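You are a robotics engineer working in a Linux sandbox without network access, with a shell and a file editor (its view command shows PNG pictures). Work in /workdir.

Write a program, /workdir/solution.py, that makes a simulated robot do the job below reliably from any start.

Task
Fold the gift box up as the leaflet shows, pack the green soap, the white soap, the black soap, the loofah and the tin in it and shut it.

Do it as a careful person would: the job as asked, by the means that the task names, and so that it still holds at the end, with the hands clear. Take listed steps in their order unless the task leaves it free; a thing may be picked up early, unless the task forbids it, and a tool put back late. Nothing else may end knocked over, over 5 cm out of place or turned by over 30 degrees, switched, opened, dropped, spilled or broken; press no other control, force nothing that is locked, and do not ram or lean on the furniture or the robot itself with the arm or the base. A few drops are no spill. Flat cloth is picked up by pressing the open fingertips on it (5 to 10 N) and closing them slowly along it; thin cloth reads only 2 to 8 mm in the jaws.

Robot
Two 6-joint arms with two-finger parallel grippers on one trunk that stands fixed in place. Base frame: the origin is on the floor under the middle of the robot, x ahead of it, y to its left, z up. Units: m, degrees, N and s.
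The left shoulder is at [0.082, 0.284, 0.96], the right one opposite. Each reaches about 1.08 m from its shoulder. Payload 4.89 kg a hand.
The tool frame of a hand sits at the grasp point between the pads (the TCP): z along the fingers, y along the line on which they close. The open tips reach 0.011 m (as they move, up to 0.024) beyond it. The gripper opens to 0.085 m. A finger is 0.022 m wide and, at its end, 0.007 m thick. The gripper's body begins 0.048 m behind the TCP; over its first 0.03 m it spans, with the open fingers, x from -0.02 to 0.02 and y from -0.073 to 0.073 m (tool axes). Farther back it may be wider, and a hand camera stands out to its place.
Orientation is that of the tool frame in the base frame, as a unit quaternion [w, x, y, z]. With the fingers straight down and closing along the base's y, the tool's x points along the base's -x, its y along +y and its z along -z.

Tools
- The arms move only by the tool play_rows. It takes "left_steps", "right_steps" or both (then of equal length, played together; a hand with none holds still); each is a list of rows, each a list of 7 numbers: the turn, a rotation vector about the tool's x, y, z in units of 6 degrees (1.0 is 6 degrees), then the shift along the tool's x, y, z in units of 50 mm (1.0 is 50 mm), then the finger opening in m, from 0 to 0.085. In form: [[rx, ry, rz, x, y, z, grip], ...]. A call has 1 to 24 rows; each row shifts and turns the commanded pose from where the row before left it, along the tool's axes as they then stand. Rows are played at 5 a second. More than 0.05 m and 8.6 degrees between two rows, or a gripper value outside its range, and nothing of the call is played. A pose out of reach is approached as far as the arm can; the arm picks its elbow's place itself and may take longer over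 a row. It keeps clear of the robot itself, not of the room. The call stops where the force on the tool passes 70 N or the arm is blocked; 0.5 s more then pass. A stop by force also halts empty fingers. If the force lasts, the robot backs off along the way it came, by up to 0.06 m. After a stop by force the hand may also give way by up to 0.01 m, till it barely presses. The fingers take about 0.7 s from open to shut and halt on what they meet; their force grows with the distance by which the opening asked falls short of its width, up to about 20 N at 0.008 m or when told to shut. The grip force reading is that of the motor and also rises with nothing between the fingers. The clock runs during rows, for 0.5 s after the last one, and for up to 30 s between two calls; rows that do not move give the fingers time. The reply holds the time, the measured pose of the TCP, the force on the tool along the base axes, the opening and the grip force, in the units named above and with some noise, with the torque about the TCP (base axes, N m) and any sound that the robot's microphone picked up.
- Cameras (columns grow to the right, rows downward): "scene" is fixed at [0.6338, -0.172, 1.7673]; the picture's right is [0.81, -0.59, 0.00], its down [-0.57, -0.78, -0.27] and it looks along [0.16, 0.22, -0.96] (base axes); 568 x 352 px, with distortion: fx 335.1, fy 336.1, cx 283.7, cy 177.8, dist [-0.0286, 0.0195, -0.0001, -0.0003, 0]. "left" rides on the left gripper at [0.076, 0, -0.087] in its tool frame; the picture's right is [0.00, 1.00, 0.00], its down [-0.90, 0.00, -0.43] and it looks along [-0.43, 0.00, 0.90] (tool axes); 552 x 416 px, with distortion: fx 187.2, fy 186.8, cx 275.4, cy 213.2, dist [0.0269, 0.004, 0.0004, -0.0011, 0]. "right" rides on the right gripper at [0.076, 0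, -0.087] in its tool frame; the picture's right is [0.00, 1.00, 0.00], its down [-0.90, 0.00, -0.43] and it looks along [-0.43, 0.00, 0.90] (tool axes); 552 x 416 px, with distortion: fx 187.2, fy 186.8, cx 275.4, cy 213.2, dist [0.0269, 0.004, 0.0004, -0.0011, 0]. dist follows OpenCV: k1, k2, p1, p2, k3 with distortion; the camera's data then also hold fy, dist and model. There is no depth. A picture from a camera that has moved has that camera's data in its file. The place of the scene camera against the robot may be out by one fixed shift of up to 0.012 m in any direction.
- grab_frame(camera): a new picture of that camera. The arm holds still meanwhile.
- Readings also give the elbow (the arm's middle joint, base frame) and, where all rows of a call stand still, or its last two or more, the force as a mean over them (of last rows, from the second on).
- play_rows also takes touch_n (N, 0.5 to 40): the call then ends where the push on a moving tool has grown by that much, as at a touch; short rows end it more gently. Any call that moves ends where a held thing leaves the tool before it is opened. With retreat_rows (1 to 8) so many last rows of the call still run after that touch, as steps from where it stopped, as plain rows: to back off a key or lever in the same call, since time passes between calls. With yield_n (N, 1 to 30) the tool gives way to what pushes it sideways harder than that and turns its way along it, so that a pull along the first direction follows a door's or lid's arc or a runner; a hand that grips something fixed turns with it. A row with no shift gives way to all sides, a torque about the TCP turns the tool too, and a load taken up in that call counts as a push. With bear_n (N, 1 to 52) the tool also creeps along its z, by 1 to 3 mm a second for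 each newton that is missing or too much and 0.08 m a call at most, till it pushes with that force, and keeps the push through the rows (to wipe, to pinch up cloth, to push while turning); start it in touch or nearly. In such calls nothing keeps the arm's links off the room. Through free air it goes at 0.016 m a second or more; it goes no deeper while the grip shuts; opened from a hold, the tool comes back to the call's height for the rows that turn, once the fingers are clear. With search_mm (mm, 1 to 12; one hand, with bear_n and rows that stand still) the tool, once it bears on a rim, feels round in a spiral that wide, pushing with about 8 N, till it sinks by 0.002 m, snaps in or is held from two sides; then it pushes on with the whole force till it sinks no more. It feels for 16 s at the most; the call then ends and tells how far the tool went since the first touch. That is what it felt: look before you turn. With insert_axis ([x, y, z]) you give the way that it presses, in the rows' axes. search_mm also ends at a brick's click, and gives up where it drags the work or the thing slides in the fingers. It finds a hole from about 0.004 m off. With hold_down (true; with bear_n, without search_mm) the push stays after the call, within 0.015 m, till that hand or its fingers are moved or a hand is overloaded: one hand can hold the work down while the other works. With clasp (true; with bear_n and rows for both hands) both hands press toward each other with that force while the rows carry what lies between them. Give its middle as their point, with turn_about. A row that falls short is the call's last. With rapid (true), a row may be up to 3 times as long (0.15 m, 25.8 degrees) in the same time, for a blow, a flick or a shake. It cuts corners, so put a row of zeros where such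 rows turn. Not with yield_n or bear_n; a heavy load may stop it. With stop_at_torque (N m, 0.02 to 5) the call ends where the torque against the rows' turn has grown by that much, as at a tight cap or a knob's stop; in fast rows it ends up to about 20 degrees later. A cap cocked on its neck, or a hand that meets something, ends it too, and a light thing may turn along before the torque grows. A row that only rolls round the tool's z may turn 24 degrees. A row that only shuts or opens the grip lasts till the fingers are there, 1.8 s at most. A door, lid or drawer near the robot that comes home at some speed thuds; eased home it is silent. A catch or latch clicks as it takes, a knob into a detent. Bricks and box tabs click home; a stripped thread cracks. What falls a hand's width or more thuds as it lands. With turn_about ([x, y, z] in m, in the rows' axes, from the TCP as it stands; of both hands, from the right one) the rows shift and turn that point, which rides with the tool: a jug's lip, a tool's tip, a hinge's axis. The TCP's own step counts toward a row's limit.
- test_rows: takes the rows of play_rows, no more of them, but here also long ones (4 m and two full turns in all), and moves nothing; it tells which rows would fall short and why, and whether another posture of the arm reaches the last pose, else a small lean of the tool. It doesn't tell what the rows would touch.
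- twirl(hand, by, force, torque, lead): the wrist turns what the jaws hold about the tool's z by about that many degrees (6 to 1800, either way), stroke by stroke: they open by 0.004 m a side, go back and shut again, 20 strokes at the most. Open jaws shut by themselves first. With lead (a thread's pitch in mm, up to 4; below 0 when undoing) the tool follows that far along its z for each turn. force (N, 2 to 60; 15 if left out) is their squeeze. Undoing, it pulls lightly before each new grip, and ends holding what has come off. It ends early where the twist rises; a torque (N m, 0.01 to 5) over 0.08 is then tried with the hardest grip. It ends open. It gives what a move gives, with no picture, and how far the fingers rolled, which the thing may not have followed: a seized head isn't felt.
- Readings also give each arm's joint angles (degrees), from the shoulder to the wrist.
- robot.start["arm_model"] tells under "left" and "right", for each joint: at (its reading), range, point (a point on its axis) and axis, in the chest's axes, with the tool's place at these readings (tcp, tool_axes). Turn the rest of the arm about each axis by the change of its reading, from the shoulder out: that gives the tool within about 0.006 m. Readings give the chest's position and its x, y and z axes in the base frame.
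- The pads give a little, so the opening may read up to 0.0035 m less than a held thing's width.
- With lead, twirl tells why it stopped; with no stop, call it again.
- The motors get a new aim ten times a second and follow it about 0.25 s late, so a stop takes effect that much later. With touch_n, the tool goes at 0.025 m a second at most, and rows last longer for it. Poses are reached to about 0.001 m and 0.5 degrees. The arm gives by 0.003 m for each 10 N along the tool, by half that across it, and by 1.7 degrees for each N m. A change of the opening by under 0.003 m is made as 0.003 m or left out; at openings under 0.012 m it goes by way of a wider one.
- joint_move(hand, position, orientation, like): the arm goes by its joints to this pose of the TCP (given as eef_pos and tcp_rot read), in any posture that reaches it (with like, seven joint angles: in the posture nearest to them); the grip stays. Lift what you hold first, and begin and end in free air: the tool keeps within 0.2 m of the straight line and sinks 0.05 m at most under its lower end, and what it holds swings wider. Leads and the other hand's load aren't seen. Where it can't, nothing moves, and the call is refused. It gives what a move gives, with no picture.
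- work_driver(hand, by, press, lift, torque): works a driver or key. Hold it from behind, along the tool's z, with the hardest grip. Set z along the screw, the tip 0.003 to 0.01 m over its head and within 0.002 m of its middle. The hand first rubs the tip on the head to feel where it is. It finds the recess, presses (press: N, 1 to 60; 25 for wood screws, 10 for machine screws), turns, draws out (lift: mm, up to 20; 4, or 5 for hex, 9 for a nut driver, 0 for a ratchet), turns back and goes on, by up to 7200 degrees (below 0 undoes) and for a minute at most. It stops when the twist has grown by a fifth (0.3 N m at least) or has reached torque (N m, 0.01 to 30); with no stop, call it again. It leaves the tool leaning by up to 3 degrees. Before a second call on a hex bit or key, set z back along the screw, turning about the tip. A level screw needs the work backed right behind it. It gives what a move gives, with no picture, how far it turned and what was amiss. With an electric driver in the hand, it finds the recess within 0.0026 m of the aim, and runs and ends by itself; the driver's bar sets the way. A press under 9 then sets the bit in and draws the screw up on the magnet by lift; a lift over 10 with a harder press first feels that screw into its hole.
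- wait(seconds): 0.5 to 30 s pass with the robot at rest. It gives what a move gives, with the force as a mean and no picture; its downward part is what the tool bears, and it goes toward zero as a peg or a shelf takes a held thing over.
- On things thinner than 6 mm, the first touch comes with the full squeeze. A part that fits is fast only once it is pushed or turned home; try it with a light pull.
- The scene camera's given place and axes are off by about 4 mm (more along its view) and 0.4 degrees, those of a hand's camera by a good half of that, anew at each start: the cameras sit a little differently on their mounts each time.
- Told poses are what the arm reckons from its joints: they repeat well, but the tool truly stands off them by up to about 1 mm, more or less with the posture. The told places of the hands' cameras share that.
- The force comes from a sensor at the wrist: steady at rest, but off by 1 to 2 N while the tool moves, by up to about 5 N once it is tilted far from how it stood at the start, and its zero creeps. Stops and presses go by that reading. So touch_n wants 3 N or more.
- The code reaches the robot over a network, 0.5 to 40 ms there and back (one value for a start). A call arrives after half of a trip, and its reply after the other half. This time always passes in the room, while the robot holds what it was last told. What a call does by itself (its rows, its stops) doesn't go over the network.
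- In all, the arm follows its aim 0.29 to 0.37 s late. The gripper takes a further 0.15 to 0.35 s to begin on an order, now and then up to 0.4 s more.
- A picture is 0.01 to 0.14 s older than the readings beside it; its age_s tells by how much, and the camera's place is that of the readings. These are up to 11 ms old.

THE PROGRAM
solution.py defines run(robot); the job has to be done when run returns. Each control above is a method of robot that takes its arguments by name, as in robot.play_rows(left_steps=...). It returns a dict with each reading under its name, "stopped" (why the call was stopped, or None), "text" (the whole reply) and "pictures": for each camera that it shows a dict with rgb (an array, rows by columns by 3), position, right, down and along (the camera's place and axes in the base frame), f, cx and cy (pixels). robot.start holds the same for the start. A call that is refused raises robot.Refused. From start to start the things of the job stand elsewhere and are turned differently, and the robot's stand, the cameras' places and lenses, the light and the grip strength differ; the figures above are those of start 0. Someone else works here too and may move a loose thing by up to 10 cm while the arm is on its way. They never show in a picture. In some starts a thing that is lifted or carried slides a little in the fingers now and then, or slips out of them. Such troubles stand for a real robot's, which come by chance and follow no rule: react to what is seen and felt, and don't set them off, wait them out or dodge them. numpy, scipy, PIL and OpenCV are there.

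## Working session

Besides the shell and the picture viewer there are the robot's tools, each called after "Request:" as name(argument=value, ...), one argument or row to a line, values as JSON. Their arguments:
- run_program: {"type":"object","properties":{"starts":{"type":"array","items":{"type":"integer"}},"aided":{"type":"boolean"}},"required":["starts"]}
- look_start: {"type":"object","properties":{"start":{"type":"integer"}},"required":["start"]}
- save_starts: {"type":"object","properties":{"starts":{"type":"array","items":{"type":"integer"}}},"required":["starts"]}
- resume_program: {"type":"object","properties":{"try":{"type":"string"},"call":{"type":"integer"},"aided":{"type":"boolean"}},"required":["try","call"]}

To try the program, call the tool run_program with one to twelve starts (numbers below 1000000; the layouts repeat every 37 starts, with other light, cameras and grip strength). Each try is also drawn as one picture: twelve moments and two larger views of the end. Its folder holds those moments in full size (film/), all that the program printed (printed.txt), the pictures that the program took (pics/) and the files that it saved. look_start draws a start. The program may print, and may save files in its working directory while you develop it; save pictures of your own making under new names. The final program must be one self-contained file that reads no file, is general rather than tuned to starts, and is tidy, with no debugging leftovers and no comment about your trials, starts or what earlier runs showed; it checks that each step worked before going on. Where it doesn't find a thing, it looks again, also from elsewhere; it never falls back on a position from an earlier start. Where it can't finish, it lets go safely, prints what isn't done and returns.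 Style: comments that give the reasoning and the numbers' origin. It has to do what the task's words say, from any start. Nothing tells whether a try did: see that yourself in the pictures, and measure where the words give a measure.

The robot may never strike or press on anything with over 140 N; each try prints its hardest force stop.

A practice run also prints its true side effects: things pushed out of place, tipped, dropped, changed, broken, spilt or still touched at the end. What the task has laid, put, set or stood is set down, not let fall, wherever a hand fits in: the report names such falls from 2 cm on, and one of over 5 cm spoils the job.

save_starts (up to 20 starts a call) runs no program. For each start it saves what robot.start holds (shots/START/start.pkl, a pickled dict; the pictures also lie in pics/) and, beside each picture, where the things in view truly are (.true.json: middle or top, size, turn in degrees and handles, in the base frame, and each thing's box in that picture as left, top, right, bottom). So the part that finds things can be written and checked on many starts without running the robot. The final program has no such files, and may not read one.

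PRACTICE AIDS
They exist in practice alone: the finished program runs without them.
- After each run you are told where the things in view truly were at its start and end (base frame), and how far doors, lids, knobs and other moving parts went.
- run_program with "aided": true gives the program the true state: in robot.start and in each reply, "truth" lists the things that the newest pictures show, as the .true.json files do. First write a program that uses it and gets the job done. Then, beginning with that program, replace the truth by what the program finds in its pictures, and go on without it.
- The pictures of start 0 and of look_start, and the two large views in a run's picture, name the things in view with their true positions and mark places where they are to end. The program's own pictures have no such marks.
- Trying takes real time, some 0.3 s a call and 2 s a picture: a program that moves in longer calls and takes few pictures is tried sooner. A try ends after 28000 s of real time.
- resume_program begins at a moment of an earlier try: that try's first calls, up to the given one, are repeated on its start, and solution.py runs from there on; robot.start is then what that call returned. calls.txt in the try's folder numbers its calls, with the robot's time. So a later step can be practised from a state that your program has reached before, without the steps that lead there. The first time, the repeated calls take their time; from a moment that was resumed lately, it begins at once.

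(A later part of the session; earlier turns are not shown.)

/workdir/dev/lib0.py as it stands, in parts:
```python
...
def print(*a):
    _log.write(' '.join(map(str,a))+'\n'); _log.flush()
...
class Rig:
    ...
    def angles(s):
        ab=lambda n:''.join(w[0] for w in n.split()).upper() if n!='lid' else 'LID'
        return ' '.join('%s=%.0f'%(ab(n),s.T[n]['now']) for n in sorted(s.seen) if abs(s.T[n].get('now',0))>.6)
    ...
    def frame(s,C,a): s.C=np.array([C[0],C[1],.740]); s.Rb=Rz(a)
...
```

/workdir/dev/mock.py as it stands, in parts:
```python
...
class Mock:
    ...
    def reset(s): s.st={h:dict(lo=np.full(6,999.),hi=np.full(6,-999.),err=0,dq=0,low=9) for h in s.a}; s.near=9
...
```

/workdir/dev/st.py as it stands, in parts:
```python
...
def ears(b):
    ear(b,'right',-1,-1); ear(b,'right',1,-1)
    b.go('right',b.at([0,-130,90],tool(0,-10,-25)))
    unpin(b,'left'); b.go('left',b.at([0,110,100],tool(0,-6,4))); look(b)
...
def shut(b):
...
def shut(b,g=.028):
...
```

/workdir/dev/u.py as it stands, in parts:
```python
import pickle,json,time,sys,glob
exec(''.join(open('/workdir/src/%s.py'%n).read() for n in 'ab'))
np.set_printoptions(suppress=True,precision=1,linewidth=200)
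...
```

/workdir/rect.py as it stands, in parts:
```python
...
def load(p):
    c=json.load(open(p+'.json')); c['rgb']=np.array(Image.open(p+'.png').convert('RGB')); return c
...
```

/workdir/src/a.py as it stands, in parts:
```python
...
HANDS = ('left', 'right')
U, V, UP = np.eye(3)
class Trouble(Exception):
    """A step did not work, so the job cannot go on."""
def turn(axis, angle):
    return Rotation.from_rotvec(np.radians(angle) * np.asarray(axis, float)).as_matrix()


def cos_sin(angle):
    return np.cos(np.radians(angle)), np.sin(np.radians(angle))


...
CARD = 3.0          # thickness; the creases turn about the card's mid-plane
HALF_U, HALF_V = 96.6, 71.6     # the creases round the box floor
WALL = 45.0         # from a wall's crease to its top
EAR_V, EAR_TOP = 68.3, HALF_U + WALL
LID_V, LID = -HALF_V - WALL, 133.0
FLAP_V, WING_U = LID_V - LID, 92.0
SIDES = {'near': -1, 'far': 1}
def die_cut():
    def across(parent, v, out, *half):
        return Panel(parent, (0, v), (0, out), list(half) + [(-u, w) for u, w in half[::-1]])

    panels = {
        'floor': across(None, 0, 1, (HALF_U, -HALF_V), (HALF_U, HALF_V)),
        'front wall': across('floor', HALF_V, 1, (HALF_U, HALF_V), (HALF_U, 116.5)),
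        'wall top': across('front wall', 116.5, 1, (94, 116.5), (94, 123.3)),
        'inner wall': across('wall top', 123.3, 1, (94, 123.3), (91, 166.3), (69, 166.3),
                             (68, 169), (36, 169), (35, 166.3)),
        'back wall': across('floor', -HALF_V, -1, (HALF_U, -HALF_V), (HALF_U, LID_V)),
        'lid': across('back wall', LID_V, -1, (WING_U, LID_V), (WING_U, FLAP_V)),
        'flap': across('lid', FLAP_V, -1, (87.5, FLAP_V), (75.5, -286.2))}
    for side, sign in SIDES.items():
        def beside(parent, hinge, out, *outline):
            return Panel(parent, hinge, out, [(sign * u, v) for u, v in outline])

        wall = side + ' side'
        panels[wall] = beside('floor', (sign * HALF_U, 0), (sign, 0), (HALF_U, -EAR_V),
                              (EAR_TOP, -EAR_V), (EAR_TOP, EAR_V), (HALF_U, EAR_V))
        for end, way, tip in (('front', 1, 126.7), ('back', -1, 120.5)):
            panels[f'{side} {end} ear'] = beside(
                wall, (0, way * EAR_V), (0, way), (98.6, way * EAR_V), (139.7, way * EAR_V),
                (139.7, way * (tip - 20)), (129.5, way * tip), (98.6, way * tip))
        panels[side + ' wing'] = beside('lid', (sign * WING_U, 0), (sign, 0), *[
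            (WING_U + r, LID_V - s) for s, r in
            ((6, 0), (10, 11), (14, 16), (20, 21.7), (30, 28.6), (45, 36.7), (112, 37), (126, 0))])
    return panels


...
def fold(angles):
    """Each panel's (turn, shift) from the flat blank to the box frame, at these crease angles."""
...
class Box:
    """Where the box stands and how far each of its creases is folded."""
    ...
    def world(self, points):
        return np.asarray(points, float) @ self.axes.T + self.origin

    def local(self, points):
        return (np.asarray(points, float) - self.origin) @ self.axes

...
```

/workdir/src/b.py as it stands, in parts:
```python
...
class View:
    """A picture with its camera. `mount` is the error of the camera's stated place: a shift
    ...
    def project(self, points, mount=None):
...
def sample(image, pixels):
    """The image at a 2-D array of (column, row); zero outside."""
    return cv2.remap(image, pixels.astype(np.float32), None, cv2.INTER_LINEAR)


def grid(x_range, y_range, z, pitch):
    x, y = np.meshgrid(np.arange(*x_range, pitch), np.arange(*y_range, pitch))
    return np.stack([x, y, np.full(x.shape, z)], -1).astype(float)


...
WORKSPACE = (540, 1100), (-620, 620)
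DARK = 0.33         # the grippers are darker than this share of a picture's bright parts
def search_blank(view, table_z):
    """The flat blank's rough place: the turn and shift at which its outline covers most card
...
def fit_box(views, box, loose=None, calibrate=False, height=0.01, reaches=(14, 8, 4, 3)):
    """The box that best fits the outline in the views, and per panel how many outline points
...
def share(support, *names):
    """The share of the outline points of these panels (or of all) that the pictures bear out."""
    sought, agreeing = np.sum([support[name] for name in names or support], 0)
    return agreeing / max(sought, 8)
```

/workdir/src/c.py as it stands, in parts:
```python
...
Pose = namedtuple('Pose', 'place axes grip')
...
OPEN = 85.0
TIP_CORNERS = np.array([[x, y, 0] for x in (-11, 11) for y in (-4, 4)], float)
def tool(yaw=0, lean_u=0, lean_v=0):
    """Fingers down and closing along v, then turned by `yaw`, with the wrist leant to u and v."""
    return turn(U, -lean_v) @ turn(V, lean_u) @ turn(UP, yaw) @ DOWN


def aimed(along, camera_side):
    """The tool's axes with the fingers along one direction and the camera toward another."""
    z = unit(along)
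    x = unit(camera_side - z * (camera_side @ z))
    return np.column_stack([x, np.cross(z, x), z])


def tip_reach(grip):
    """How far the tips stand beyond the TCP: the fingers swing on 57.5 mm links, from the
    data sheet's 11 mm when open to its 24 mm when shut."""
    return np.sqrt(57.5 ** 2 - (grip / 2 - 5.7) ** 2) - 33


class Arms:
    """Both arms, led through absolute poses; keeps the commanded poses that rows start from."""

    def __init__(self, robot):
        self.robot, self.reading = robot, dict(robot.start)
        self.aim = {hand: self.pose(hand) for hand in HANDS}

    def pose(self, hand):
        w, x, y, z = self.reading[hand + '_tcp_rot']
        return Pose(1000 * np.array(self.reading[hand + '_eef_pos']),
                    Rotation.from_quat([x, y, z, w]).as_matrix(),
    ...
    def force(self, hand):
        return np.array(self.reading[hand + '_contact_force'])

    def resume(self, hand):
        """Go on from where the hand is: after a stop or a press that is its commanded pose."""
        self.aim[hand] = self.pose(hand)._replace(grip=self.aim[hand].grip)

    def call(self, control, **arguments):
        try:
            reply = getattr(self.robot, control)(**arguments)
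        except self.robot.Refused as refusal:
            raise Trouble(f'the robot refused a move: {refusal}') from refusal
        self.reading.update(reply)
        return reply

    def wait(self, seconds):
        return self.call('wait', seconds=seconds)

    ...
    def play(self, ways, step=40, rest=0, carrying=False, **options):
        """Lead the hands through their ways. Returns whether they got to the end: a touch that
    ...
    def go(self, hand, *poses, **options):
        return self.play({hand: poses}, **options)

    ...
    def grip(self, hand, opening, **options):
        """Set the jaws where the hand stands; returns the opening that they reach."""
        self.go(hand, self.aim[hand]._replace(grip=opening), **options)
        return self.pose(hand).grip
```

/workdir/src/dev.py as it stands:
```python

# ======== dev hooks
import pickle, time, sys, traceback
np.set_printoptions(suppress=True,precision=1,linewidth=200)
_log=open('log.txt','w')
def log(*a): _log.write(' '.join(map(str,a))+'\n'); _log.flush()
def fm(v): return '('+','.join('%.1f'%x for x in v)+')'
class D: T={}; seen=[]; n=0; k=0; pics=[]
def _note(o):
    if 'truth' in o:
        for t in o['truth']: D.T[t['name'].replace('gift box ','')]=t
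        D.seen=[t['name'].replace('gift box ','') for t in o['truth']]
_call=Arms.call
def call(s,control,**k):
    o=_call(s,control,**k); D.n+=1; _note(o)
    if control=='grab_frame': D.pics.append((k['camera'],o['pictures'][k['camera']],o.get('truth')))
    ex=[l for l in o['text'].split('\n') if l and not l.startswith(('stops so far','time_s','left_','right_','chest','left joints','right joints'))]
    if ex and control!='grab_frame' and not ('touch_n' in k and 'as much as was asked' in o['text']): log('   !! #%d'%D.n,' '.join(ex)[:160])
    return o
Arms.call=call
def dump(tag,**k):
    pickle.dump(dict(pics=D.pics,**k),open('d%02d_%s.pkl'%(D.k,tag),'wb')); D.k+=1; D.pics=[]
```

```bash
cd /workdir; cat >> src/b.py <<'E'


def find_table_edge(views, table_z):
    """The table's near edge as (x at y = 0, slope): in each strip along x, the first place
    where the warmer floor gives way to the table. Only a camera above the table sees the
    edge's top, so other views are left out."""
    pitch, points = 0.5, []
    ground = grid((WORKSPACE[0][0], 800), (-450, 450), table_z, pitch)[::20]
    for view in views:
        pixels = view.project(ground)
        warmth, lit = sample(view.warmth, pixels), sample(view.light, pixels) > DARK
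        table = np.percentile(view.warmth[view.light > 2 * DARK], 15)
        for strip, tone, seen in zip(ground, warmth, lit):
            drop = tone[:-12] - tone[12:]
            start = np.argmax((drop > 0.06) & (tone[12:] < table + 0.04))
            if start < 12 or not seen[start - 12:start + 60].all() or tone[start - 12] > table + 0.27:
                continue
            rise = np.maximum(drop[start:start + 20] - 0.6 * drop[start:start + 20].max(), 0)
            x = strip[start + 6, 0] + pitch * np.average(np.arange(len(rise)), weights=rise + 1e-9)
            if x < view.place[0] - 10:
                points.append((x, strip[0, 1]))
    if len(points) < 30:
        return None
    x, y = np.array(points).T
    line = least_squares(lambda p: p[0] + p[1] * y - x, [np.median(x), 0], loss='cauchy').x
    return line if np.sum(np.abs(line[0] + line[1] * y - x) < 2) >= 25 else None
E
cat > src/d.py <<'E'


# ---------------------------------------------------------------------------- the job

TABLE_GUESS = 740.0     # a usual table height, for the first picture; it is then measured
SIDE_OF = {'left': 1, 'right': -1}


class Bench:
    """The means that all steps share: finding the box, holding it and pushing its panels."""

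    def __init__(self, robot):
        self.arms = Arms(robot)
        self.go = self.arms.go
        self.mounts = {camera: np.zeros(6) for camera in ('scene', *HANDS)}
        self.box = self.edge = self.support = None

    def view(self, camera):
        picture = self.arms.call('grab_frame', camera=camera)['pictures'][camera]
        return View(picture, camera, self.mounts[camera])

    def at(self, point, axes, grip=0, finger=0):
        """The pose with the fingertips at `point`, both in the box frame. With `finger` +1 or
        -1 it is the inner edge of that one fingertip instead of the middle between the two."""
        axes = self.box.axes @ axes
        return Pose(self.box.world(point) - axes @ [0, finger * grip / 2, tip_reach(grip)], axes, grip)

    def tip(self, hand, finger=0):
        """Where the fingertips, or one of them, are in the box frame."""
        pose = self.arms.pose(hand)._replace(grip=self.arms.aim[hand].grip)
        return self.box.local(pose.place + pose.axes @ [0, finger * pose.grip / 2, tip_reach(pose.grip)])

    def peg(self, axes, point, normal, gap=0):
        """Shut fingertips that touch, from the side `normal`, the card whose middle holds `point`."""
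        corners, normal = TIP_CORNERS @ axes.T, np.asarray(normal, float)
        depth = corners @ normal
        # A soft minimum lets the contact pass smoothly from one corner of the tips to the next.
        contact = np.average(corners, 0, np.exp(-depth / 1.5))
        contact += normal * (depth.min() - contact @ normal)
        return self.at(point + normal * (CARD / 2 + gap) - contact, axes)

    def push(self, axes, panel, spot, angles, gap=0):
        """Shut fingertips on a panel's outer face, at `spot` of the blank folded by `angles`."""
        turned, shift = fold(angles)[panel]
        return self.peg(axes, turned @ [*spot, CARD / 2] + shift, -turned[:, 2], gap)

    def pin(self, hand, point, axes):
        """Hold the box down with shut fingertips; 30 N outlast the creases' pull and twist."""
        u, v, z = point
        self.go(hand, *(self.at([u, v, z + height], axes) for height in (75, 13, 2.5)), rest=1)
        self.go(hand, self.arms.aim[hand], rest=7, bear_n=30, hold_down=True,
                insert_axis=[float(x) for x in -UP @ self.arms.aim[hand].axes])
        if abs(self.tip(hand)[2] - z) > 7:
            raise Trouble('the holding finger did not land on the box')

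    def unpin(self, hand, by=(0, 0, 70)):
        self.arms.resume(hand)
        self.arms.shift(hand, self.box.axes @ by, step=20, rest=3)
        self.arms.resume(hand)

    def lookout(self, hand):
        """A hand's place for looking: beside the box, and on the right clear of the raised lid."""
        if hand == 'right' and self.box.angles.get('back wall', 0) > 20:
            return self.at([10, -190, 240], tool(0, 5, -15), OPEN)
        return self.at([10, 150 * SIDE_OF[hand], 160], tool(0, 5, 15 * SIDE_OF[hand]), OPEN)

    def look(self):
        self.arms.play({hand: [self.lookout(hand)] for hand in HANDS}, rest=2)
        return [self.view(hand) for hand in HANDS]

    def survey(self, expected=None):
        """Look at the box from both sides and refit its place and its creases. Those just
        folded, given with the angles expected, are free to be anywhere near them."""
        expected = expected or {}
        self.box.angles.update(expected)
        loose = {name: 10 if name in expected else 0.7 for name in self.box.angles}
        self.box, self.support = fit_box(self.look(), self.box, loose)

    def find_blank(self):
        """Find the blank, the table's height and edge, and the hand cameras' true places."""
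        rough, agreement = search_blank(self.view('scene'), TABLE_GUESS)
        # Rolling a wrist moves its camera's error round but not the blank, which tells them apart.
        self.box, views = Box(rough.world([0, -60, 0]), 0), []
        for yaw, height in ((0, 200), (90, 130), (-70, 150), (0, 110)):
            self.arms.play({hand: [self.at([-30, 170 * side, height], tool(-side * yaw, 0, 12 * side), OPEN)]
                            for hand, side in SIDE_OF.items()}, rest=2)
            views += [self.view(hand) for hand in HANDS]
        rough, _ = fit_box(views[:2], rough, reaches=(24, 14, 8))
        self.box, _ = fit_box(views, rough, calibrate=True, height=20)
        self.arms.play({'left': [self.at([-10, 200, 130], tool(0, 0, 12))],
                        'right': [self.at([0, -100, height], tool()) for height in (40, 14)]})
        if self.go('right', self.at([0, -100, -8], tool()), touch_n=5, step=2):
            raise Trouble('the table was not where it was seen')
        self.box.origin[2] = self.arms.tip('right')[2] + 0.3 - CARD     # the pads give 0.3 mm
        self.arms.shift('right', 40 * UP)
        self.box, self.support = fit_box(views, self.box, calibrate=True)
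        self.edge = find_table_edge(views, self.box.origin[2])

    def by_edge(self, inset):
        """A box square to the table's edge, its middle this far in, between the two arms."""
        x, slope = self.edge
        yaw = -np.degrees(np.arctan(slope))
        return Box([x - 60 * slope, -60, self.box.origin[2]] + turn(UP, yaw) @ U * inset, yaw)
E
cat > src/e.py <<'E'


# A crease springs back to about 0.586 of the angle at which it was held for some seconds,
# so a panel that is to stand at 90 degrees is first held at over 150.
STANDING = {'near side': 90, 'far side': 90}
OVERHANG_INSET = 60     # leaves 36 mm of the walls beyond the table's edge, for a finger beneath


class Folder(Bench):
    """Steps 2 to 7 of the leaflet."""

    def drag(self, goal):
        """Slide the blank under two pressed fingertips, which fix its turn as well as its place."""
        start = self.box

        def pressed(height):
            return {'left': [self.at([-10, 90, height], tool(0, -15, 10))],
                    'right': [self.at([-10, -170, height], tool(0, -15, -10))]}

        self.arms.play(pressed(110))
        self.arms.play(pressed(20), rest=3)
        self.arms.play(pressed(0), step=8, rest=1)      # 3 mm of the arms' give make 10 N
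        ways = {hand: [] for hand in HANDS}
        for part in np.linspace(0, 1, 13)[1:]:
            self.box = Box(start.origin + part * (goal.origin - start.origin),
                           start.yaw + part * (goal.yaw - start.yaw))
            for hand in HANDS:
                ways[hand] += pressed(0)[hand]
        self.arms.play(ways)
        self.arms.play(pressed(12), step=10)

    def bring_to_edge(self):
        """A flat panel offers no hold, so the blank is slid partly over the table's edge."""
        goal, gain = self.by_edge(OVERHANG_INSET), 1.08
        for _ in range(7):
            start = self.box
            miss, twist = goal.origin - start.origin, goal.yaw - start.yaw
            if abs(miss @ goal.axes[:, 0]) < 3 and np.linalg.norm(miss) < 15 and abs(twist) < 1:
                return
            # The card creeps under the pads, so they go farther by the share lost last time.
            self.drag(Box(start.origin + gain * miss, start.yaw + gain * twist))
            self.box = Box(goal.origin, goal.yaw)
            self.survey()
            got = (self.box.origin - start.origin) @ miss / (miss @ miss)
            if np.linalg.norm(miss) > 15:
                gain = np.clip(gain / max(got, 0.1), 1, 1.7)
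        raise Trouble('the blank could not be brought to the table edge')

    def fold_far_side(self):
        """This side lies flat on the table: one pad presses against its cut edge and lifts it
        by friction, till the crease has taken enough set for the pad to get behind it."""
        def finger(r, z):
            return self.at([HALF_U + r, -5, z], tool(90, 5, 0), 60, finger=-1)

        def behind(angle):
            c, s = cos_sin(angle)
            return finger(39 * c + 1.5 * s, 1.5 + 39 * s - 1.5 * c)

        self.pin('left', [-40, 20, CARD], tool(0, -20, 25))
        self.go('right', finger(52, 90), finger(52, 20), finger(52, 4), rest=1)
        missed = self.go('right', finger(52, -6), touch_n=3, step=1.5)
        low = self.tip('right', -1)[2]
        if missed or self.go('right', finger(36, low), touch_n=4, step=1.5):
            raise Trouble("the far side's edge was not felt")
        rim = self.tip('right', -1)[0] - HALF_U

        def rubbing(angle, squeeze=8):
            c, s = cos_sin(angle)
            return finger(rim - WALL + (WALL - squeeze) * c, low + (WALL - squeeze) * s)

        def hooking(angle):
            c, s = cos_sin(angle)
            return finger(rim - 5 - WALL * (1 - c), WALL * s - 8)

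        self.go('right', *map(rubbing, (0, 0, 8, 16, 24, 33, 40)))
        self.go('right', rubbing(24, 4), rubbing(14, -3), finger(rim + 6, 2))
        self.go('right', *map(hooking, (12, 20, 28, 36, 44)),
                finger(22, 30), finger(16, 32), finger(10, 33), finger(0, 34))
        self.go('right', *map(behind, (105, 120, 130, 145, 165)))
        self.arms.wait(8)
        self.go('right', *map(behind, (140, 120, 100)), finger(10, 38), finger(22, 40), finger(22, 90),
                self.lookout('right'))
        self.unpin('left')

    def fold_near_side(self):
        """This side overhangs the table, so the fingertips take it from below."""
        def on_side(angle, r=37, gap=0):
            axes = tool(90, np.interp(angle, [60, 160], [-50, -20]), 0)
            return self.push(axes, 'near side', (-HALF_U - r, -20), {'near side': angle}, gap)

        axes = tool(90, -50, 0)
        self.pin('left', [45, 45, CARD], tool(0, -10, 30))
        self.go('right', self.at([-130, -120, 130], tool(60, -30, 0)), self.at([-175, -20, 90], axes),
                self.at([-175, -20, -24], axes), self.at([-132, -20, -24], axes))
        self.go('right', *map(on_side, np.linspace(0, 163, 13)))
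        self.arms.wait(8)
        self.go('right', *map(on_side, (140, 120, 95)), on_side(75, 38, 8), self.at([-135, -20, 90], axes),
                self.at([-130, -110, 110], tool()), self.lookout('right'))
        self.unpin('left')

    def fold_ear(self, hand, side, end):
        """Sweep an ear round, touching it low down, where that loads the side's crease least."""
        name, way = f'{side} {end} ear', 1 if end == 'front' else -1

        def on_ear(angle, z=14, gap=0):
            axes = tool(0, 0, 18 * way * max(cos_sin(angle)[1], 0))
            spot = SIDES[side] * (HALF_U + z - CARD / 2), way * (EAR_V + 40)
            return self.push(axes, name, spot, {**STANDING, name: angle}, gap)

        self.go(hand, on_ear(-30, 85, 18), on_ear(-30, 14, 18), *map(on_ear, np.linspace(-30, 152, 15)))
        self.arms.wait(5)
        self.go(hand, *map(on_ear, np.linspace(152, 75, 5)[1:]), on_ear(70, 14, 3), on_ear(70, 80, 3))

    def right_side(self, side):
        """Folding its ears leans a side outward; a push just past upright sets it back."""
        def on_side(angle, z, gap=0):
            point = SIDES[side] * (HALF_U + 33 * cos_sin(angle)[0]), 40, z
            return self.peg(tool(0, 0, 8), point, SIDES[side] * U, gap)

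        self.go('left', on_side(90, 80, 20), on_side(90, 34, 20), on_side(93, 34), on_side(93, 34),
                on_side(90, 34, 12), on_side(90, 80, 12))

    def fold_back_ears(self):
        self.pin('left', [45, 45, CARD], tool(0, -10, 30))
        for side in SIDES:
            self.fold_ear('right', side, 'back')
        self.go('right', self.lookout('right'))
        self.unpin('left')

    def fold_front_ears(self):
        self.pin('right', [0, -35, CARD], tool(0, -10, -30))
        for side in ('far', 'near'):
            self.fold_ear('left', side, 'front')
            self.right_side(side)
        self.go('left', self.lookout('left'))
        self.unpin('right')

    def raise_front_wall(self):
        """Lift the front wall by its overhanging end and roll the inner wall over the ears."""
        axes = tool(0, -68, 0)

        def under(angle, u=-76, gap=0):
            return self.push(axes, 'front wall', (u, HALF_V + 78), {'front wall': angle}, gap)

        def over(angle, gap=0):
            # The wall top's two creases give together, so the pivot wanders from one to the other.
            c, s = cos_sin(angle)
            pivot = [-70, *(np.interp(angle, [90, 180], ends) for ends in ([70, 65], [50, 46.5]))]
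            return self.peg(tool(0, np.interp(angle, [95, 190], [-68, -22]), 0),
                            pivot + 32 * (c * V + s * UP), s * V - c * UP, gap)

        self.go('left', self.at([-140, 150, 90], axes), under(0, -125, 12), under(0, gap=12))
        self.go('left', *map(under, range(0, 91, 10)))
        self.go('left', *map(over, (105, 120, 135, 150, 165, 180, 195, 210, 225, 235)))
        self.arms.wait(5)
        self.go('left', over(210), over(180), over(150, 2), over(125, 8), over(100, 12),
                self.at([-76, 100, 120], tool(0, -40, 0)))

    def seat_inner_wall(self):
        """Straddle the two walls and pinch them together. The tabs stall on the floor on their
        way in, so the pinch is low and lifts as it shuts. Returns whether they got there."""
        def outer(v, z, lean=0, grip=40):
            return self.at([0, v, z], tool(0, 0, lean), grip, finger=1)

        face = HALF_V + CARD / 2 + 0.4
        self.go('left', outer(150, 110, 55), outer(140, 52, 55), outer(110, 30, 55))
        for v, z, lean in ((92, 33, 52), (face, 34, 45), (face, 34, 30), (face, 34, 15), (face, 33, 2),
                           (face, 24, 0), (face, 16, 0)):
            self.go('left', outer(v, z, lean))
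        self.go('left', *(outer(face, z, 0, grip) for z, grip in ((14, 36), (11, 32), (8, 28), (5, 24))), rest=3)
        self.arms.grip('left', 0)
        for inward, lift in [(1, 2)] * 4 + [(2, 1), (0.5, 1.5), (0, 1.5), (0, 1.5)]:
            self.arms.shift('left', self.box.axes @ [0, inward, lift], rest=2)
            seated = self.arms.pose('left').grip < 10.5     # three layers of card
            if seated:
                break
        self.arms.grip('left', 40)
        self.unpin('left', (0, 0, 80))
        return seated

    def press_tabs(self, u):
        """Press the wall top down; 12 mm of the arm's give make the 25 N that the tabs need."""
        def top(z):
            return self.at([u, 66, z], tool(0, 0, 8))

        self.go('left', top(90), top(56), rest=2)
        self.go('left', top(36), step=3, rest=6)
        self.go('left', top(90))

    def fold_front_wall(self):
        self.pin('right', [0, -35, CARD], tool(0, -10, -30))
        self.raise_front_wall()
        self.arms.clicks = 0
        if not any(self.seat_inner_wall() for _ in range(3)):
            raise Trouble('the inner wall would not go in')
        for u in (0, -52, 52):
            self.press_tabs(u)
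            if self.arms.clicks >= 2:
                break
        else:
            raise Trouble("the inner wall's two tabs did not click home")
        self.go('left', self.lookout('left'))
        self.unpin('right')

    def fold_back_wall(self):
        """The ears stop this wall upright, so it springs half way back till the lid holds it."""
        axes = tool(0, -64, 0)

        def under(angle, u=-78, gap=0):
            return self.push(axes, 'back wall', (u, -HALF_V - 40), {'back wall': angle}, gap)

        self.pin('left', [0, 5, CARD], tool(0, -10, 12))
        self.go('right', self.at([-100, -130, 120], tool(0, -30, 0)), self.at([-140, -112, 60], axes),
                under(0, -135, 14), under(0, gap=14))
        self.go('right', *map(under, [*range(0, 81, 10), 88]))
        self.arms.wait(5)
        self.go('right', under(80), under(65), under(50, gap=3), under(40, gap=5), under(40, -140, 5),
                self.at([-190, -150, 200], tool(0, -40, -15)), self.at([-60, -200, 240], tool(0, -10, -15)))
        self.unpin('left')

    def lid_axes(self, angles=None):
        """The lid's crease, its direction from there and its inner face's normal."""
        turned, shift = fold(angles or self.box.angles)['lid']
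        return turned @ [0, LID_V, CARD / 2] + shift, -turned[:, 1], turned[:, 2]

    def pinch_card(self, pose, what):
        """Shut the right jaws on a panel, by way of 20 mm so that they meet it gently."""
        self.go('right', pose._replace(grip=20))
        if not 1.5 < self.arms.grip('right', 0) < 6:
            raise Trouble(f'the jaws missed the {what}')

    def fold_wing(self, side):
        """A push would turn the whole box, so the jaws grip the wing and twist it. They swivel
        outward on it as it comes over, which keeps their knuckles off the lid."""
        crease, along, normal = self.lid_axes()
        sign = SIDES[side]

        def on_wing(angle, grip=0, back=0, swivel=None):
            c, s = cos_sin(angle)
            out = sign * c * U + s * normal
            c, s = cos_sin(np.interp(angle, [25, 100], [15, 52]) if swivel is None else swivel)
            fingers = -(c * along + s * out)
            point = crease + sign * WING_U * U + 104 * along + 29.5 * out + (6 - back) * fingers
            return self.at(point, aimed(fingers, -sign * out), CARD)._replace(grip=grip)

        self.go('right', on_wing(0, OPEN, 90, 0), on_wing(0, OPEN, 40, 0), on_wing(0, OPEN, -6), rest=1)
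        self.pinch_card(on_wing(0), side + ' wing')
        self.go('right', *map(on_wing, [*range(10, 141, 10), 147, 153]))
        self.arms.wait(6)
        self.go('right', *(on_wing(angle, swivel=52) for angle in (137, 121, 105, 90)))
        self.arms.grip('right', 25)
        self.go('right', on_wing(90, 25, 60, 52), on_wing(70, 50, 100, 30), on_wing(40, OPEN, 110, 10),
                on_wing(0, OPEN, 110, 0), self.at([0, -250, 260], tool(0, 0, -35), OPEN))

    def fold_wings(self):
        self.pin('left', [0, 5, CARD], tool(0, -10, 12))
        for side in SIDES:
            self.fold_wing(side)
        self.unpin('left')

    def hold_front_wall(self):
        """Hold the box by its wall top, leaning far out so that the lid and right hand get by."""
        self.pin('left', [0, 66.5, 48], tool(0, -5, 55))

    def fold_flap(self):
        """The flap is left short of square: its spring against the wall keeps the lid shut."""
        crease, along, normal = self.lid_axes()

        def on_flap(angle, grip=0, back=0):
            c, s = cos_sin(angle)
            out = c * along + s * normal
            return self.at(crease + LID * along + (13 + back) * out, aimed(-out, -U), CARD)._replace(grip=grip)

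        self.hold_front_wall()
        self.go('right', on_flap(0, OPEN, 70), on_flap(0, OPEN, 30), on_flap(0, OPEN, -4), rest=1)
        self.pinch_card(on_flap(0), 'flap')
        self.go('right', *map(on_flap, np.linspace(0, 115, 14)[1:]))
        self.arms.wait(5)
        self.go('right', *map(on_flap, np.linspace(115, 68, 5)[1:]))
        self.arms.grip('right', 25)
        self.go('right', on_flap(68, 25, 50), self.lookout('right'))
        self.unpin('left', (0, 20, 50))

    def slide_onto_table(self):
        """Take the box by its front wall and stand it wholly on the table."""
        def on_wall(z, grip):
            return self.at([0, 68.2, z], tool(), grip)

        self.go('left', on_wall(90, 40), on_wall(28, 40))
        if not 6 < self.arms.grip('left', 4) < 13:
            raise Trouble('the jaws missed the front wall')
        goal = self.by_edge(HALF_U + 25)
        self.box = Box(goal.origin, goal.yaw, self.box.angles)
        self.go('left', on_wall(28, 4), step=12)
        self.arms.grip('left', 40)
        self.go('left', on_wall(90, 40))
E
python3 - <<'E'
s=open('src/c.py').read()
s=s.replace("        self.aim = {hand: self.pose(hand) for hand in HANDS}\n","        self.aim = {hand: self.pose(hand) for hand in HANDS}\n        self.clicks = 0\n")
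s=s.replace("        self.reading.update(reply)\n","        self.reading.update(reply)\n        self.clicks += sum(line.count('click') for line in reply['text'].splitlines() if 'heard' in line)\n")
open('src/c.py','w').write(s)
E
cat >> src/dev.py <<'E'
PIV={'right side':(-96.6,0),'left side':(96.6,0),'front wall':(0,71.6),'back wall':(0,-71.6),'gift box':(0,0)}
def nm(n): return n.replace('right','near').replace('left','far').replace('lid wing','wing').replace('lid flap','flap')
def ab(n): return ''.join(w[0] for w in nm(n).split()).upper() if n!='lid' else 'LID'
def truebox(T):
    piv=dict(PIV)
    if 'back wall' in T and abs(T['back wall']['now'])<2: piv.update({'lid':(0,-116.6),'lid flap':(0,-249.6)})
    if 'front wall' in T and abs(T['front wall']['now'])<2: piv.update({'wall top':(0,116.5),'inner wall':(0,123.3)})
    ns=[n for n in piv if n in T]; A=np.array([piv[n] for n in ns],float); B=1000*np.array([T[n].get('pivot',T[n]['centre'])[:2] for n in ns])
    a0=A-A.mean(0);b0=B-B.mean(0); a=np.degrees(np.arctan2((a0[:,0]*b0[:,1]-a0[:,1]*b0[:,0]).sum(),(a0*b0).sum()))
    return Box([*(B.mean(0)-turn(UP,a)[:2,:2]@A.mean(0)),740],a,{nm(n):t['now'] for n,t in T.items() if 'now' in t})
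AB={'front wall':'FW','far wing':'FWG','near wing':'NWG','flap':'FL'}
def sh(n): return AB.get(nm(n),ab(n))
def report(j,tag):
    T={x['name'].replace('gift box ',''):x for c,p,t in D.pics[-2:] for x in t or []}
    out='%s #%d t=%.0f box=%s %.1f'%(tag,D.n,j.arms.reading['time_s'],fm(j.box.origin[:2]),j.box.yaw)
    tb=truebox(T) if 'gift box' in T else None
    if tb: out+=' err=%s %.1f'%(fm((j.box.origin-tb.origin)[:2]),j.box.yaw-tb.yaw)
    out+=' sh=%.2f '%share(j.support)+' '.join('%s=%.0f'%(sh(n),a)+('/%.0f'%tb.angles[n] if tb and n in tb.angles else '') for n,a in j.box.angles.items())
    log(out); dump(tag,box=(j.box.origin,j.box.yaw,j.box.angles),mounts=j.mounts,edge=j.edge)
    open('state.txt','a').write(repr((D.n,tag,j.box.origin.tolist(),float(j.box.yaw),{k:float(v) for k,v in j.box.angles.items()},{k:v.tolist() for k,v in j.mounts.items()},None if j.edge is None else list(map(float,j.edge))))+'\n')
def restore(j,S):
    D.n,_,o,yaw,ang,M,j.edge=S; j.box=Box(o,yaw,ang); j.mounts={k:np.array(v) for k,v in M.items()}
_survey=Bench.survey
def survey(j,*a,**k):
    r=_survey(j,*a,**k); report(j,'_'.join(map(sh,a[0])) if a and a[0] else 'look'); return r
Bench.survey=survey
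def show(j,tag,*hs):
    log('  %s #%d'%(tag,D.n),*['%s p=%s F=%s w=%.1f'%(h[0],fm(j.tip(h)),fm(j.arms.force(h)@j.box.axes),j.arms.pose(h).grip) for h in hs],' '.join('%s=%.0f'%(sh(n),D.T[n]['now']) for n in D.seen if abs(D.T[n].get('now',0))>.6 and abs(D.T[n]['now']-j.box.angles.get(nm(n),0))>2.5))
E
cat > src/run.py <<'E'
STATE=None
def run(robot):
    j=Folder(robot); _note(robot.start)
    steps=[(j.fold_far_side,{'far side':90}),(j.fold_near_side,{'near side':90}),(j.fold_back_ears,{'near back ear':89,'far back ear':89}),(j.fold_front_ears,{'near front ear':89,'far front ear':89}),
      (j.fold_front_wall,{'front wall':90,'wall top':86,'inner wall':93}),(j.fold_back_wall,{'back wall':44,'lid':0}),(j.fold_wings,{'near wing':87,'far wing':87,'flap':-7}),(j.fold_flap,{'flap':66}),(j.slide_onto_table,{})]
    try:
        j.find_blank(); report(j,'cal'); log(j.edge[0],j.edge[1]*1000,j.box.origin[2],j.mounts)
        j.bring_to_edge()
        for f,e in steps: f(); j.survey(e)
    except Trouble: log(traceback.format_exc()[-400:]); show(j,'fail',*HANDS)
E
./B
cat > dev/m3.py <<'E'
from mock import *
import re
src=''.join(open('/workdir/src/%s.py'%n).read() for n in 'abcdefgh' if __import__('os').path.exists('/workdir/src/%s.py'%n))
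exec(re.sub(r'raise Trouble\(.*\)( from refusal)?\n','pass\n',src))
Mock.Refused=KeyError
def mk(edge,cls):
    m=Mock(edge/1000); j=cls(m); j.box=Box([800,-40,740],0); j.edge=(edge,0); j.view=lambda c:None; return m,j
if __name__=='__main__':
  for edge in(620,665):
    m,j=mk(edge,Folder); j.box=Box([845 if edge>640 else 780,0,740],32 if edge>640 else -32); j.look(); m.reset()
    j.drag(j.by_edge(60)); j.look(); m.report('drag')
    j.tip=lambda h,f=0:np.array([141.6,0,0])
    for f in 'far_side near_side back_ears front_ears front_wall back_wall wings flap'.split():
        getattr(j,'fold_'+f)()
        if f=='back_wall': j.box.angles['back wall']=44
        j.look(); m.report(f)
    j.slide_onto_table(); j.look(); m.report('slide')
E
cd dev; python3 m3.py
```

```text
drag      l t=13 err=0.0 dq=33 table=48 arms=163 8:20 33:56 40:98 93:159 74:86 -23:22
drag      r t=13 err=0.0 dq=13 table=48 arms=163 0:14 28:40 88:113 112:166 74:94 0:47
far_side  l t=45 err=0.0 dq=14 table=45 arms=28 11:23 32:45 81:104 112:178 73:76 10:31
far_side  r t=45 err=0.0 dq=6 table=43 arms=28 0:17 29:61 49:88 99:118 74:88 -74:0
near_side l t=74 err=0.0 dq=10 table=43 arms=55 11:14 33:49 81:89 112:157 64:74 10:21
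near_side r t=74 err=0.0 dq=13 table=66 arms=55 0:35 13:54 88:134 112:227 74:116 -68:12
back_ears l t=106 err=0.0 dq=10 table=43 arms=30 11:14 33:49 81:89 112:157 64:74 10:21
back_ears r t=106 err=0.0 dq=10 table=60 arms=30 0:15 19:55 58:115 110:144 72:89 0:15
front_ears l t=144 err=0.0 dq=15 table=60 arms=29 11:27 27:63 43:103 102:144 72:90 10:27
front_ears r t=144 err=0.0 dq=11 table=43 arms=29 0:5 28:41 88:105 112:162 61:74 0:12
front_wall l t=201 err=0.0 dq=13 table=43 arms=13 0:38 24:68 69:129 112:251 35:124 -1:30
front_wall r t=201 err=0.0 dq=11 table=43 arms=13 0:5 28:41 88:105 112:162 61:74 0:12
back_wall l t=223 err=0.0 dq=8 table=54 arms=48 11:25 33:47 81:85 112:147 74:83 10:27
back_wall r t=223 err=0.0 dq=17 table=67 arms=48 -4:24 -5:68 83:149 101:260 74:111 -3:14
wings     l t=280 err=0.0 dq=8 table=54 arms=57 11:25 33:47 81:85 112:147 74:83 10:27
wings     r t=280 err=0.0 dq=22 table=108 arms=57 -25:10 0:54 53:134 66:197 42:96 -128:129
flap      l t=308 err=0.0 dq=10 table=47 arms=58 4:11 32:47 81:102 112:165 36:74 9:16
flap      r t=308 err=0.0 dq=9 table=102 arms=58 -20:23 22:50 69:100 72:120 46:148 -28:51
slide     l t=315 err=0.0 dq=5 table=79 arms=175 10:23 35:52 62:80 107:124 74:90 9:23
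slide     r t=315 err=0.0 dq=4 table=276 arms=175 -2:-2 26:32 70:79 96:99 75:75 -3:-3
drag      l t=13 err=0.0 dq=12 table=48 arms=228 10:19 39:51 72:91 108:155 74:95 9:50
drag      r t=13 err=954.8 dq=130 table=-48 arms=228 0:6 3:112 2:164 -66:-66 73:80 -27:3
far_side  l t=45 err=0.0 dq=14 table=45 arms=254 10:21 36:47 72:97 108:173 73:75 9:29
far_side  r t=45 err=903.6 dq=7 table=344 arms=254 0:16 3:34 142:164 -66:-66 74:91 -76:0
near_side l t=74 err=0.0 dq=10 table=43 arms=247 10:14 39:53 72:80 108:152 64:74 9:21
near_side r t=74 err=872.3 dq=20 table=280 arms=247 -3:32 3:61 132:164 -66:-66 71:114 -70:17
back_ears l t=106 err=0.0 dq=10 table=43 arms=337 10:14 39:53 72:80 108:152 64:74 9:21
back_ears r t=106 err=872.1 dq=8 table=325 arms=337 0:16 3:33 142:164 -66:-66 71:94 0:15
front_ears l t=144 err=0.0 dq=19 table=60 arms=122 10:25 31:71 23:97 92:140 72:90 9:25
front_ears r t=144 err=871.7 dq=8 table=311 arms=122 -1:5 2:42 142:164 -66:-66 60:74 0:11
front_wall l t=201 err=0.0 dq=13 table=43 arms=84 0:34 28:68 59:124 108:247 35:122 -1:28
front_wall r t=201 err=871.7 dq=8 table=311 arms=84 -1:5 2:42 142:164 -66:-66 60:74 0:11
back_wall l t=223 err=0.0 dq=8 table=54 arms=147 10:23 39:51 72:77 108:142 74:83 9:25
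back_wall r t=223 err=914.5 dq=26 table=183 arms=147 -30:21 -20:70 123:164 -66:-66 48:109 -30:29
wings     l t=280 err=0.0 dq=8 table=54 arms=30 10:23 39:51 72:77 108:142 74:83 9:25
wings     r t=280 err=935.5 dq=198 table=162 arms=30 -170:-91 -95:-44 2:134 -66:-33 22:136 70:175
flap      l t=308 err=0.0 dq=9 table=47 arms=-39 3:10 37:50 72:94 108:159 36:74 8:16
flap      r t=308 err=364.6 dq=20 table=100 arms=-39 -170:-137 -95:-61 2:46 -66:-37 43:136 175:175
slide     l t=315 err=0.0 dq=5 table=79 arms=222 9:21 41:58 51:71 102:119 74:90 8:21
slide     r t=315 err=351.3 dq=8 table=459 arms=222 -160:-160 -56:-48 2:2 -66:-66 101:103 175:175
```

```bash
cd /workdir; python3 - <<'E'
s=open('src/d.py').read()
s=s.replace('''        if hand == 'right' and self.box.angles.get('back wall', 0) > 20:
            return self.at([10, -190, 240], tool(0, 5, -15), OPEN)
        return self.at([10, 150 * SIDE_OF[hand], 160], tool(0, 5, 15 * SIDE_OF[hand]), OPEN)
''','''        side, (x, y, z) = SIDE_OF[hand], self.box.origin
        aside, above = (190, 240) if hand == 'right' and 'back wall' in self.box.angles else (150, 160)
        return tips_at([min(x + 10, 770), y + side * aside, z + above], tool(0, 5, 15 * side), OPEN)
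''')
s=s.replace('''        """The pose with the fingertips at `point`, both in the box frame. With `finger` +1 or
        -1 it is the inner edge of that one fingertip instead of the middle between the two."""
        axes = self.box.axes @ axes
        return Pose(self.box.world(point) - axes @ [0, finger * grip / 2, tip_reach(grip)], axes, grip)
''','''        """As `tips_at`, with the point and the axes in the box frame."""
        return tips_at(self.box.world(point), self.box.axes @ axes, grip, finger)
''')
s=s.replace('''        self.box, views = Box(rough.world([0, -60, 0]), 0), []
''','''        middle, views = rough.world([0, -60, 0]), []
        middle[0] = min(middle[0] - 30, 790)      # within both arms' reach
''').replace("[self.at([-30, 170 * side, height], tool(-side * yaw, 0, 12 * side), OPEN)]","[tips_at(middle + [0, 170 * side, height], tool(-side * yaw, 0, 12 * side), OPEN)]")
s=s.replace("[self.at([-10, 200, 130], tool(0, 0, 12))]","[self.at([-10, 190, 130], tool(0, -10, 12))]").replace("self.at([0, -100, height], tool())","self.at([-30, -60, height], tool())").replace("self.at([0, -100, -8], tool())","self.at([-30, -60, -8], tool())")
open('src/d.py','w').write(s)
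s=open('src/c.py').read()
s=s.replace('''

class Arms:''','''

def tips_at(point, axes, grip=0, finger=0):
    """The pose with the fingertips at `point`. With `finger` +1 or -1 it is the inner edge of
    that one fingertip instead of the middle between the two."""
    return Pose(point - axes @ [0, finger * grip / 2, tip_reach(grip)], axes, grip)


class Arms:''')
open('src/c.py','w').write(s)
E
cat > dev/m4.py <<'E'
from m3 import *
import m3,json
for i in range(37):
    S=pickle.load(open('/workdir/shots/%d/start.pkl'%i,'rb')); T=json.load(open('/workdir/shots/%d/pics/000_scene.true.json'%i)); T=T if isinstance(T,list) else T['things']
    t=[x for x in T if x['name']=='gift box'][0]; b=Box([1000*t['centre'][0],1000*t['centre'][1],740],t['yaw']%360-180)
    m=Mock(.64,S); j=Folder(m); j.view=lambda c:None
    m3.search_blank=lambda *a:(b,1); m3.fit_box=lambda *a,**k:(Box(b.origin,b.yaw),0); m3.find_table_edge=lambda *a:(640,0)
    j.find_blank(); j.box.origin[2]=740; j.drag(j.by_edge(60)); j.look()
    print(i,int(b.origin[0]),int(b.yaw),*['%s%.0f/%.0f/%.0f'%(h[0],t['err']*1000,t['lo'][2],t['dq']) for h,t in m.st.items()],int(m.near*1000),end='; ')
E
cd dev; python3 m4.py; sed -i 's/j.box=Box(\[845 if edge>640 else 780,0,740\],32 if edge>640 else -32)/j.box=Box([800,0,740],0)/' m3.py; python3 m3.py | tail -20 | cut -c1-110
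```

```text
0 791 -5 l0/66/12 r0/73/13 158; 1 804 7 l0/61/12 r0/67/13 158; 2 800 -25 l0/53/12 r0/74/13 158; 3 795 -2 l0/67/12 r0/69/13 158; 4 791 -28 l0/54/12 r0/73/13 158; 5 784 26 l0/62/12 r0/66/13 156; 6 797 -6 l0/69/12 r0/67/13 158; 7 784 27 l0/64/12 r0/63/13 156; 8 811 -7 l0/61/12 r0/69/13 158; 9 810 -23 l0/52/12 r0/72/13 158; 10 791 -19 l0/66/12 r0/71/13 158; 11 785 21 l0/65/12 r0/65/13 158; 12 783 -9 l0/71/12 r0/73/13 158; 13 814 2 l0/61/12 r0/64/13 158; 14 835 -17 l0/56/12 r0/62/13 158; 15 837 -1 l0/60/12 r0/59/13 158; 16 805 4 l0/65/12 r0/63/13 158; 17 798 -23 l0/57/12 r0/73/13 158; 18 844 -2 l0/61/12 r0/56/13 158; 19 804 13 l0/62/12 r0/63/13 158; 20 813 1 l0/61/12 r0/66/13 158; 21 837 2 l0/58/12 r0/61/13 158; 22 830 -9 l0/61/12 r0/61/13 158; 23 780 10 l0/66/12 r0/72/13 158; 24 819 -31 l0/37/12 r0/70/13 158; 25 790 21 l0/64/12 r0/63/13 158; 26 844 -32 l0/26/13 r0/61/13 158; 27 784 15 l0/66/12 r0/67/13 158; 28 827 -11 l0/63/12 r0/60/13 158; 29 841 2 l0/59/12 r0/58/13 158; 30 799 14 l0/62/12 r0/64/13 158; 31 815 -32 l0/37/12 r0/71/13 158; 32 810 -5 l0/60/12 r0/70/13 158; 33 797 -30 l0/47/12 r0/75/13 158; 34 796 -7 l0/64/12 r0/73/13 158; 35 826 3 l0/61/12 r0/60/13 158; 36 812 -2 l0/63/12 r0/65/13 158; drag      l t=12 err=0.0 dq=12 table=48 arms=163 7:19 39:50 72:91 108:155 74:85 8:21
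drag      r t=12 err=0.0 dq=13 table=48 arms=163 0:6 33:47 75:106 108:160 74:81 0:8
far_side  l t=45 err=0.0 dq=14 table=45 arms=28 10:21 36:47 72:97 108:173 73:75 9:29
far_side  r t=45 err=0.0 dq=6 table=43 arms=28 0:16 34:68 32:79 91:113 74:88 -75:0
near_side l t=73 err=0.0 dq=10 table=43 arms=55 10:14 39:53 72:80 108:152 64:74 9:21
near_side r t=73 err=0.0 dq=13 table=66 arms=55 0:32 17:54 79:129 108:224 74:114 -70:11
back_ears l t=106 err=0.0 dq=10 table=43 arms=30 10:14 39:53 72:80 108:152 64:74 9:21
back_ears r t=106 err=0.0 dq=13 table=60 arms=30 0:14 24:62 45:109 103:140 72:89 0:14
front_ears l t=144 err=0.0 dq=19 table=60 arms=29 10:25 31:71 23:97 92:140 72:90 9:25
front_ears r t=144 err=0.0 dq=11 table=43 arms=29 0:5 34:45 79:97 108:157 61:74 0:11
front_wall l t=200 err=0.0 dq=13 table=43 arms=13 0:34 28:68 59:124 108:247 35:122 -1:28
front_wall r t=200 err=0.0 dq=11 table=43 arms=13 0:5 34:45 79:97 108:157 61:74 0:11
back_wall l t=223 err=0.0 dq=8 table=54 arms=48 10:23 39:51 72:77 108:142 74:83 9:25
back_wall r t=223 err=0.0 dq=17 table=67 arms=48 -4:21 0:66 74:143 98:254 74:109 -3:13
wings     l t=280 err=0.0 dq=8 table=54 arms=57 10:23 39:51 72:77 108:142 74:83 9:25
wings     r t=280 err=0.0 dq=21 table=108 arms=57 -23:9 6:61 38:127 61:192 42:96 -128:129
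flap      l t=307 err=0.0 dq=9 table=47 arms=58 3:10 37:50 72:94 108:159 36:74 8:16
flap      r t=307 err=0.0 dq=10 table=102 arms=58 -19:22 28:55 59:91 70:117 45:149 -26:49
slide     l t=314 err=0.0 dq=5 table=79 arms=175 9:21 41:58 51:71 105:119 74:90 8:21
slide     r t=314 err=0.0 dq=3 table=276 arms=175 -2:-2 31:34 66:71 95:97 75:75 -3:-3
```

```bash
cd /workdir; ./B
```

```text
(no output)
```

Request:
run_program(
  starts=[2],
  aided=true,
)

```text
start 2: the program ran to its end; ended at 428 s after 195 calls; force stops 0; side effects: none; picture: runs/043_start2/film.png
truly, at the start (base frame, m): gift box middle [0.8, -0.06, 0.741], turned 155.0 degrees; green soap middle [0.721, 0.265, 0.758], turned -87.0 degrees; gift box inside top [0.8, -0.061, 0.743], turned 155.0 degrees; white soap middle [0.809, 0.262, 0.758], turned -98.0 degrees; black soap middle [0.897, 0.26, 0.758], turned -86.0 degrees; loofah middle [0.861, 0.344, 0.758], turned -91.0 degrees; tin middle [0.761, 0.347, 0.758], turned -91.0 degrees; gift box right lid wing middle [0.623, -0.183, 0.741], turned to 0.0 degrees (shut 90.0, open 0.0); gift box right back ear middle [0.653, -0.095, 0.741], turned to 0.0 degrees (shut 90.0, open 0.0); gift box right side middle [0.692, -0.01, 0.741], turned to 0.0 degrees (shut 90.0, open 0.0); gift box lid middle [0.723, -0.226, 0.741], turned to 0.0 degrees (shut 90.0, open 0.0); gift box back wall middle [0.761, -0.145, 0.741], turned to -0.0 degrees (shut 90.0, open 0.0); gift box lid flap middle [0.687, -0.303, 0.741], turned to 0.0 degrees (shut 90.0, open 0.0); gift box right front ear middle [0.733, 0.078, 0.741], turned to -0.0 degrees (shut 90.0, open 0.0); goods board middle [0.81, 0.3, 0.744], turned -91.0 degrees
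truly, at the end (base frame, m): gift box middle [0.747, -0.06, 0.741], turned 180.0 degrees; green soap middle [0.721, 0.265, 0.758], turned -87.0 degrees; gift box inside top [0.747, -0.062, 0.743], turned 180.0 degrees; white soap middle [0.809, 0.262, 0.758], turned -98.0 degrees; black soap middle [0.897, 0.26, 0.758], turned -86.0 degrees; loofah middle [0.861, 0.344, 0.758], turned -91.0 degrees; tin middle [0.761, 0.347, 0.758], turned -91.0 degrees; gift box lid flap middle [0.746, -0.264, 0.873], turned to 65.7 degrees (shut 90.0, open 0.0); gift box wall top middle [0.748, 0.009, 0.787], turned to 88.6 degrees (shut 90.0, open 0.0); gift box front wall middle [0.748, 0.012, 0.764], turned to 89.4 degrees (shut 90.0, open 0.0); gift box inner wall middle [0.748, 0.005, 0.765], turned to 90.5 degrees (shut 90.0, open 0.0); gift box lid middle [0.746, -0.217, 0.813], turned to -0.5 degrees (shut 90.0, open 0.0); gift box right front ear middle [0.68, 0.009, 0.764], turned to 89.6 degrees (shut 90.0, open 0.0); gift box left lid wing middle [0.839, -0.21, 0.828], turned to 87.0 degrees (shut 90.0, open 0.0); gift box right lid wing middle [0.653, -0.208, 0.828], turned to 87.3 degrees (shut 90.0, open 0.0); gift box left side middle [0.844, -0.061, 0.764], turned to 90.7 degrees (shut 90.0, open 0.0)
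truly, parts that move: gift box right lid wing turns from 90 (shut) to 0 (open) degrees: 0 at the start, 0 to 148.4 on the way, 87.3 at the end; gift box right back ear turns from 90 (shut) to 0 (open) degrees: 0 at the start, -54.3 to 152.7 on the way, 89.5 at the end; gift box right side turns from 90 (shut) to 0 (open) degrees: 0 at the start, 0 to 153.2 on the way, 90.3 at the end; gift box lid turns from 90 (shut) to 0 (open) degrees: 0 at the start, -0.5 to 3.5 on the way, -0.5 at the end; gift box back wall turns from 90 (shut) to 0 (open) degrees: -0 at the start, -0 to 90.9 on the way, 43.3 at the end; gift box lid flap turns from 90 (shut) to 0 (open) degrees: 0 at the start, -20.8 to 114 on the way, 65.7 at the end; gift box right front ear turns from 90 (shut) to 0 (open) degrees: -0 at the start, -54.4 to 151.5 on the way, 89.6 at the end; gift box left lid wing turns from 90 (shut) to 0 (open) degrees: 0 at the start, 0 to 148.1 on the way, 87 at the end
```

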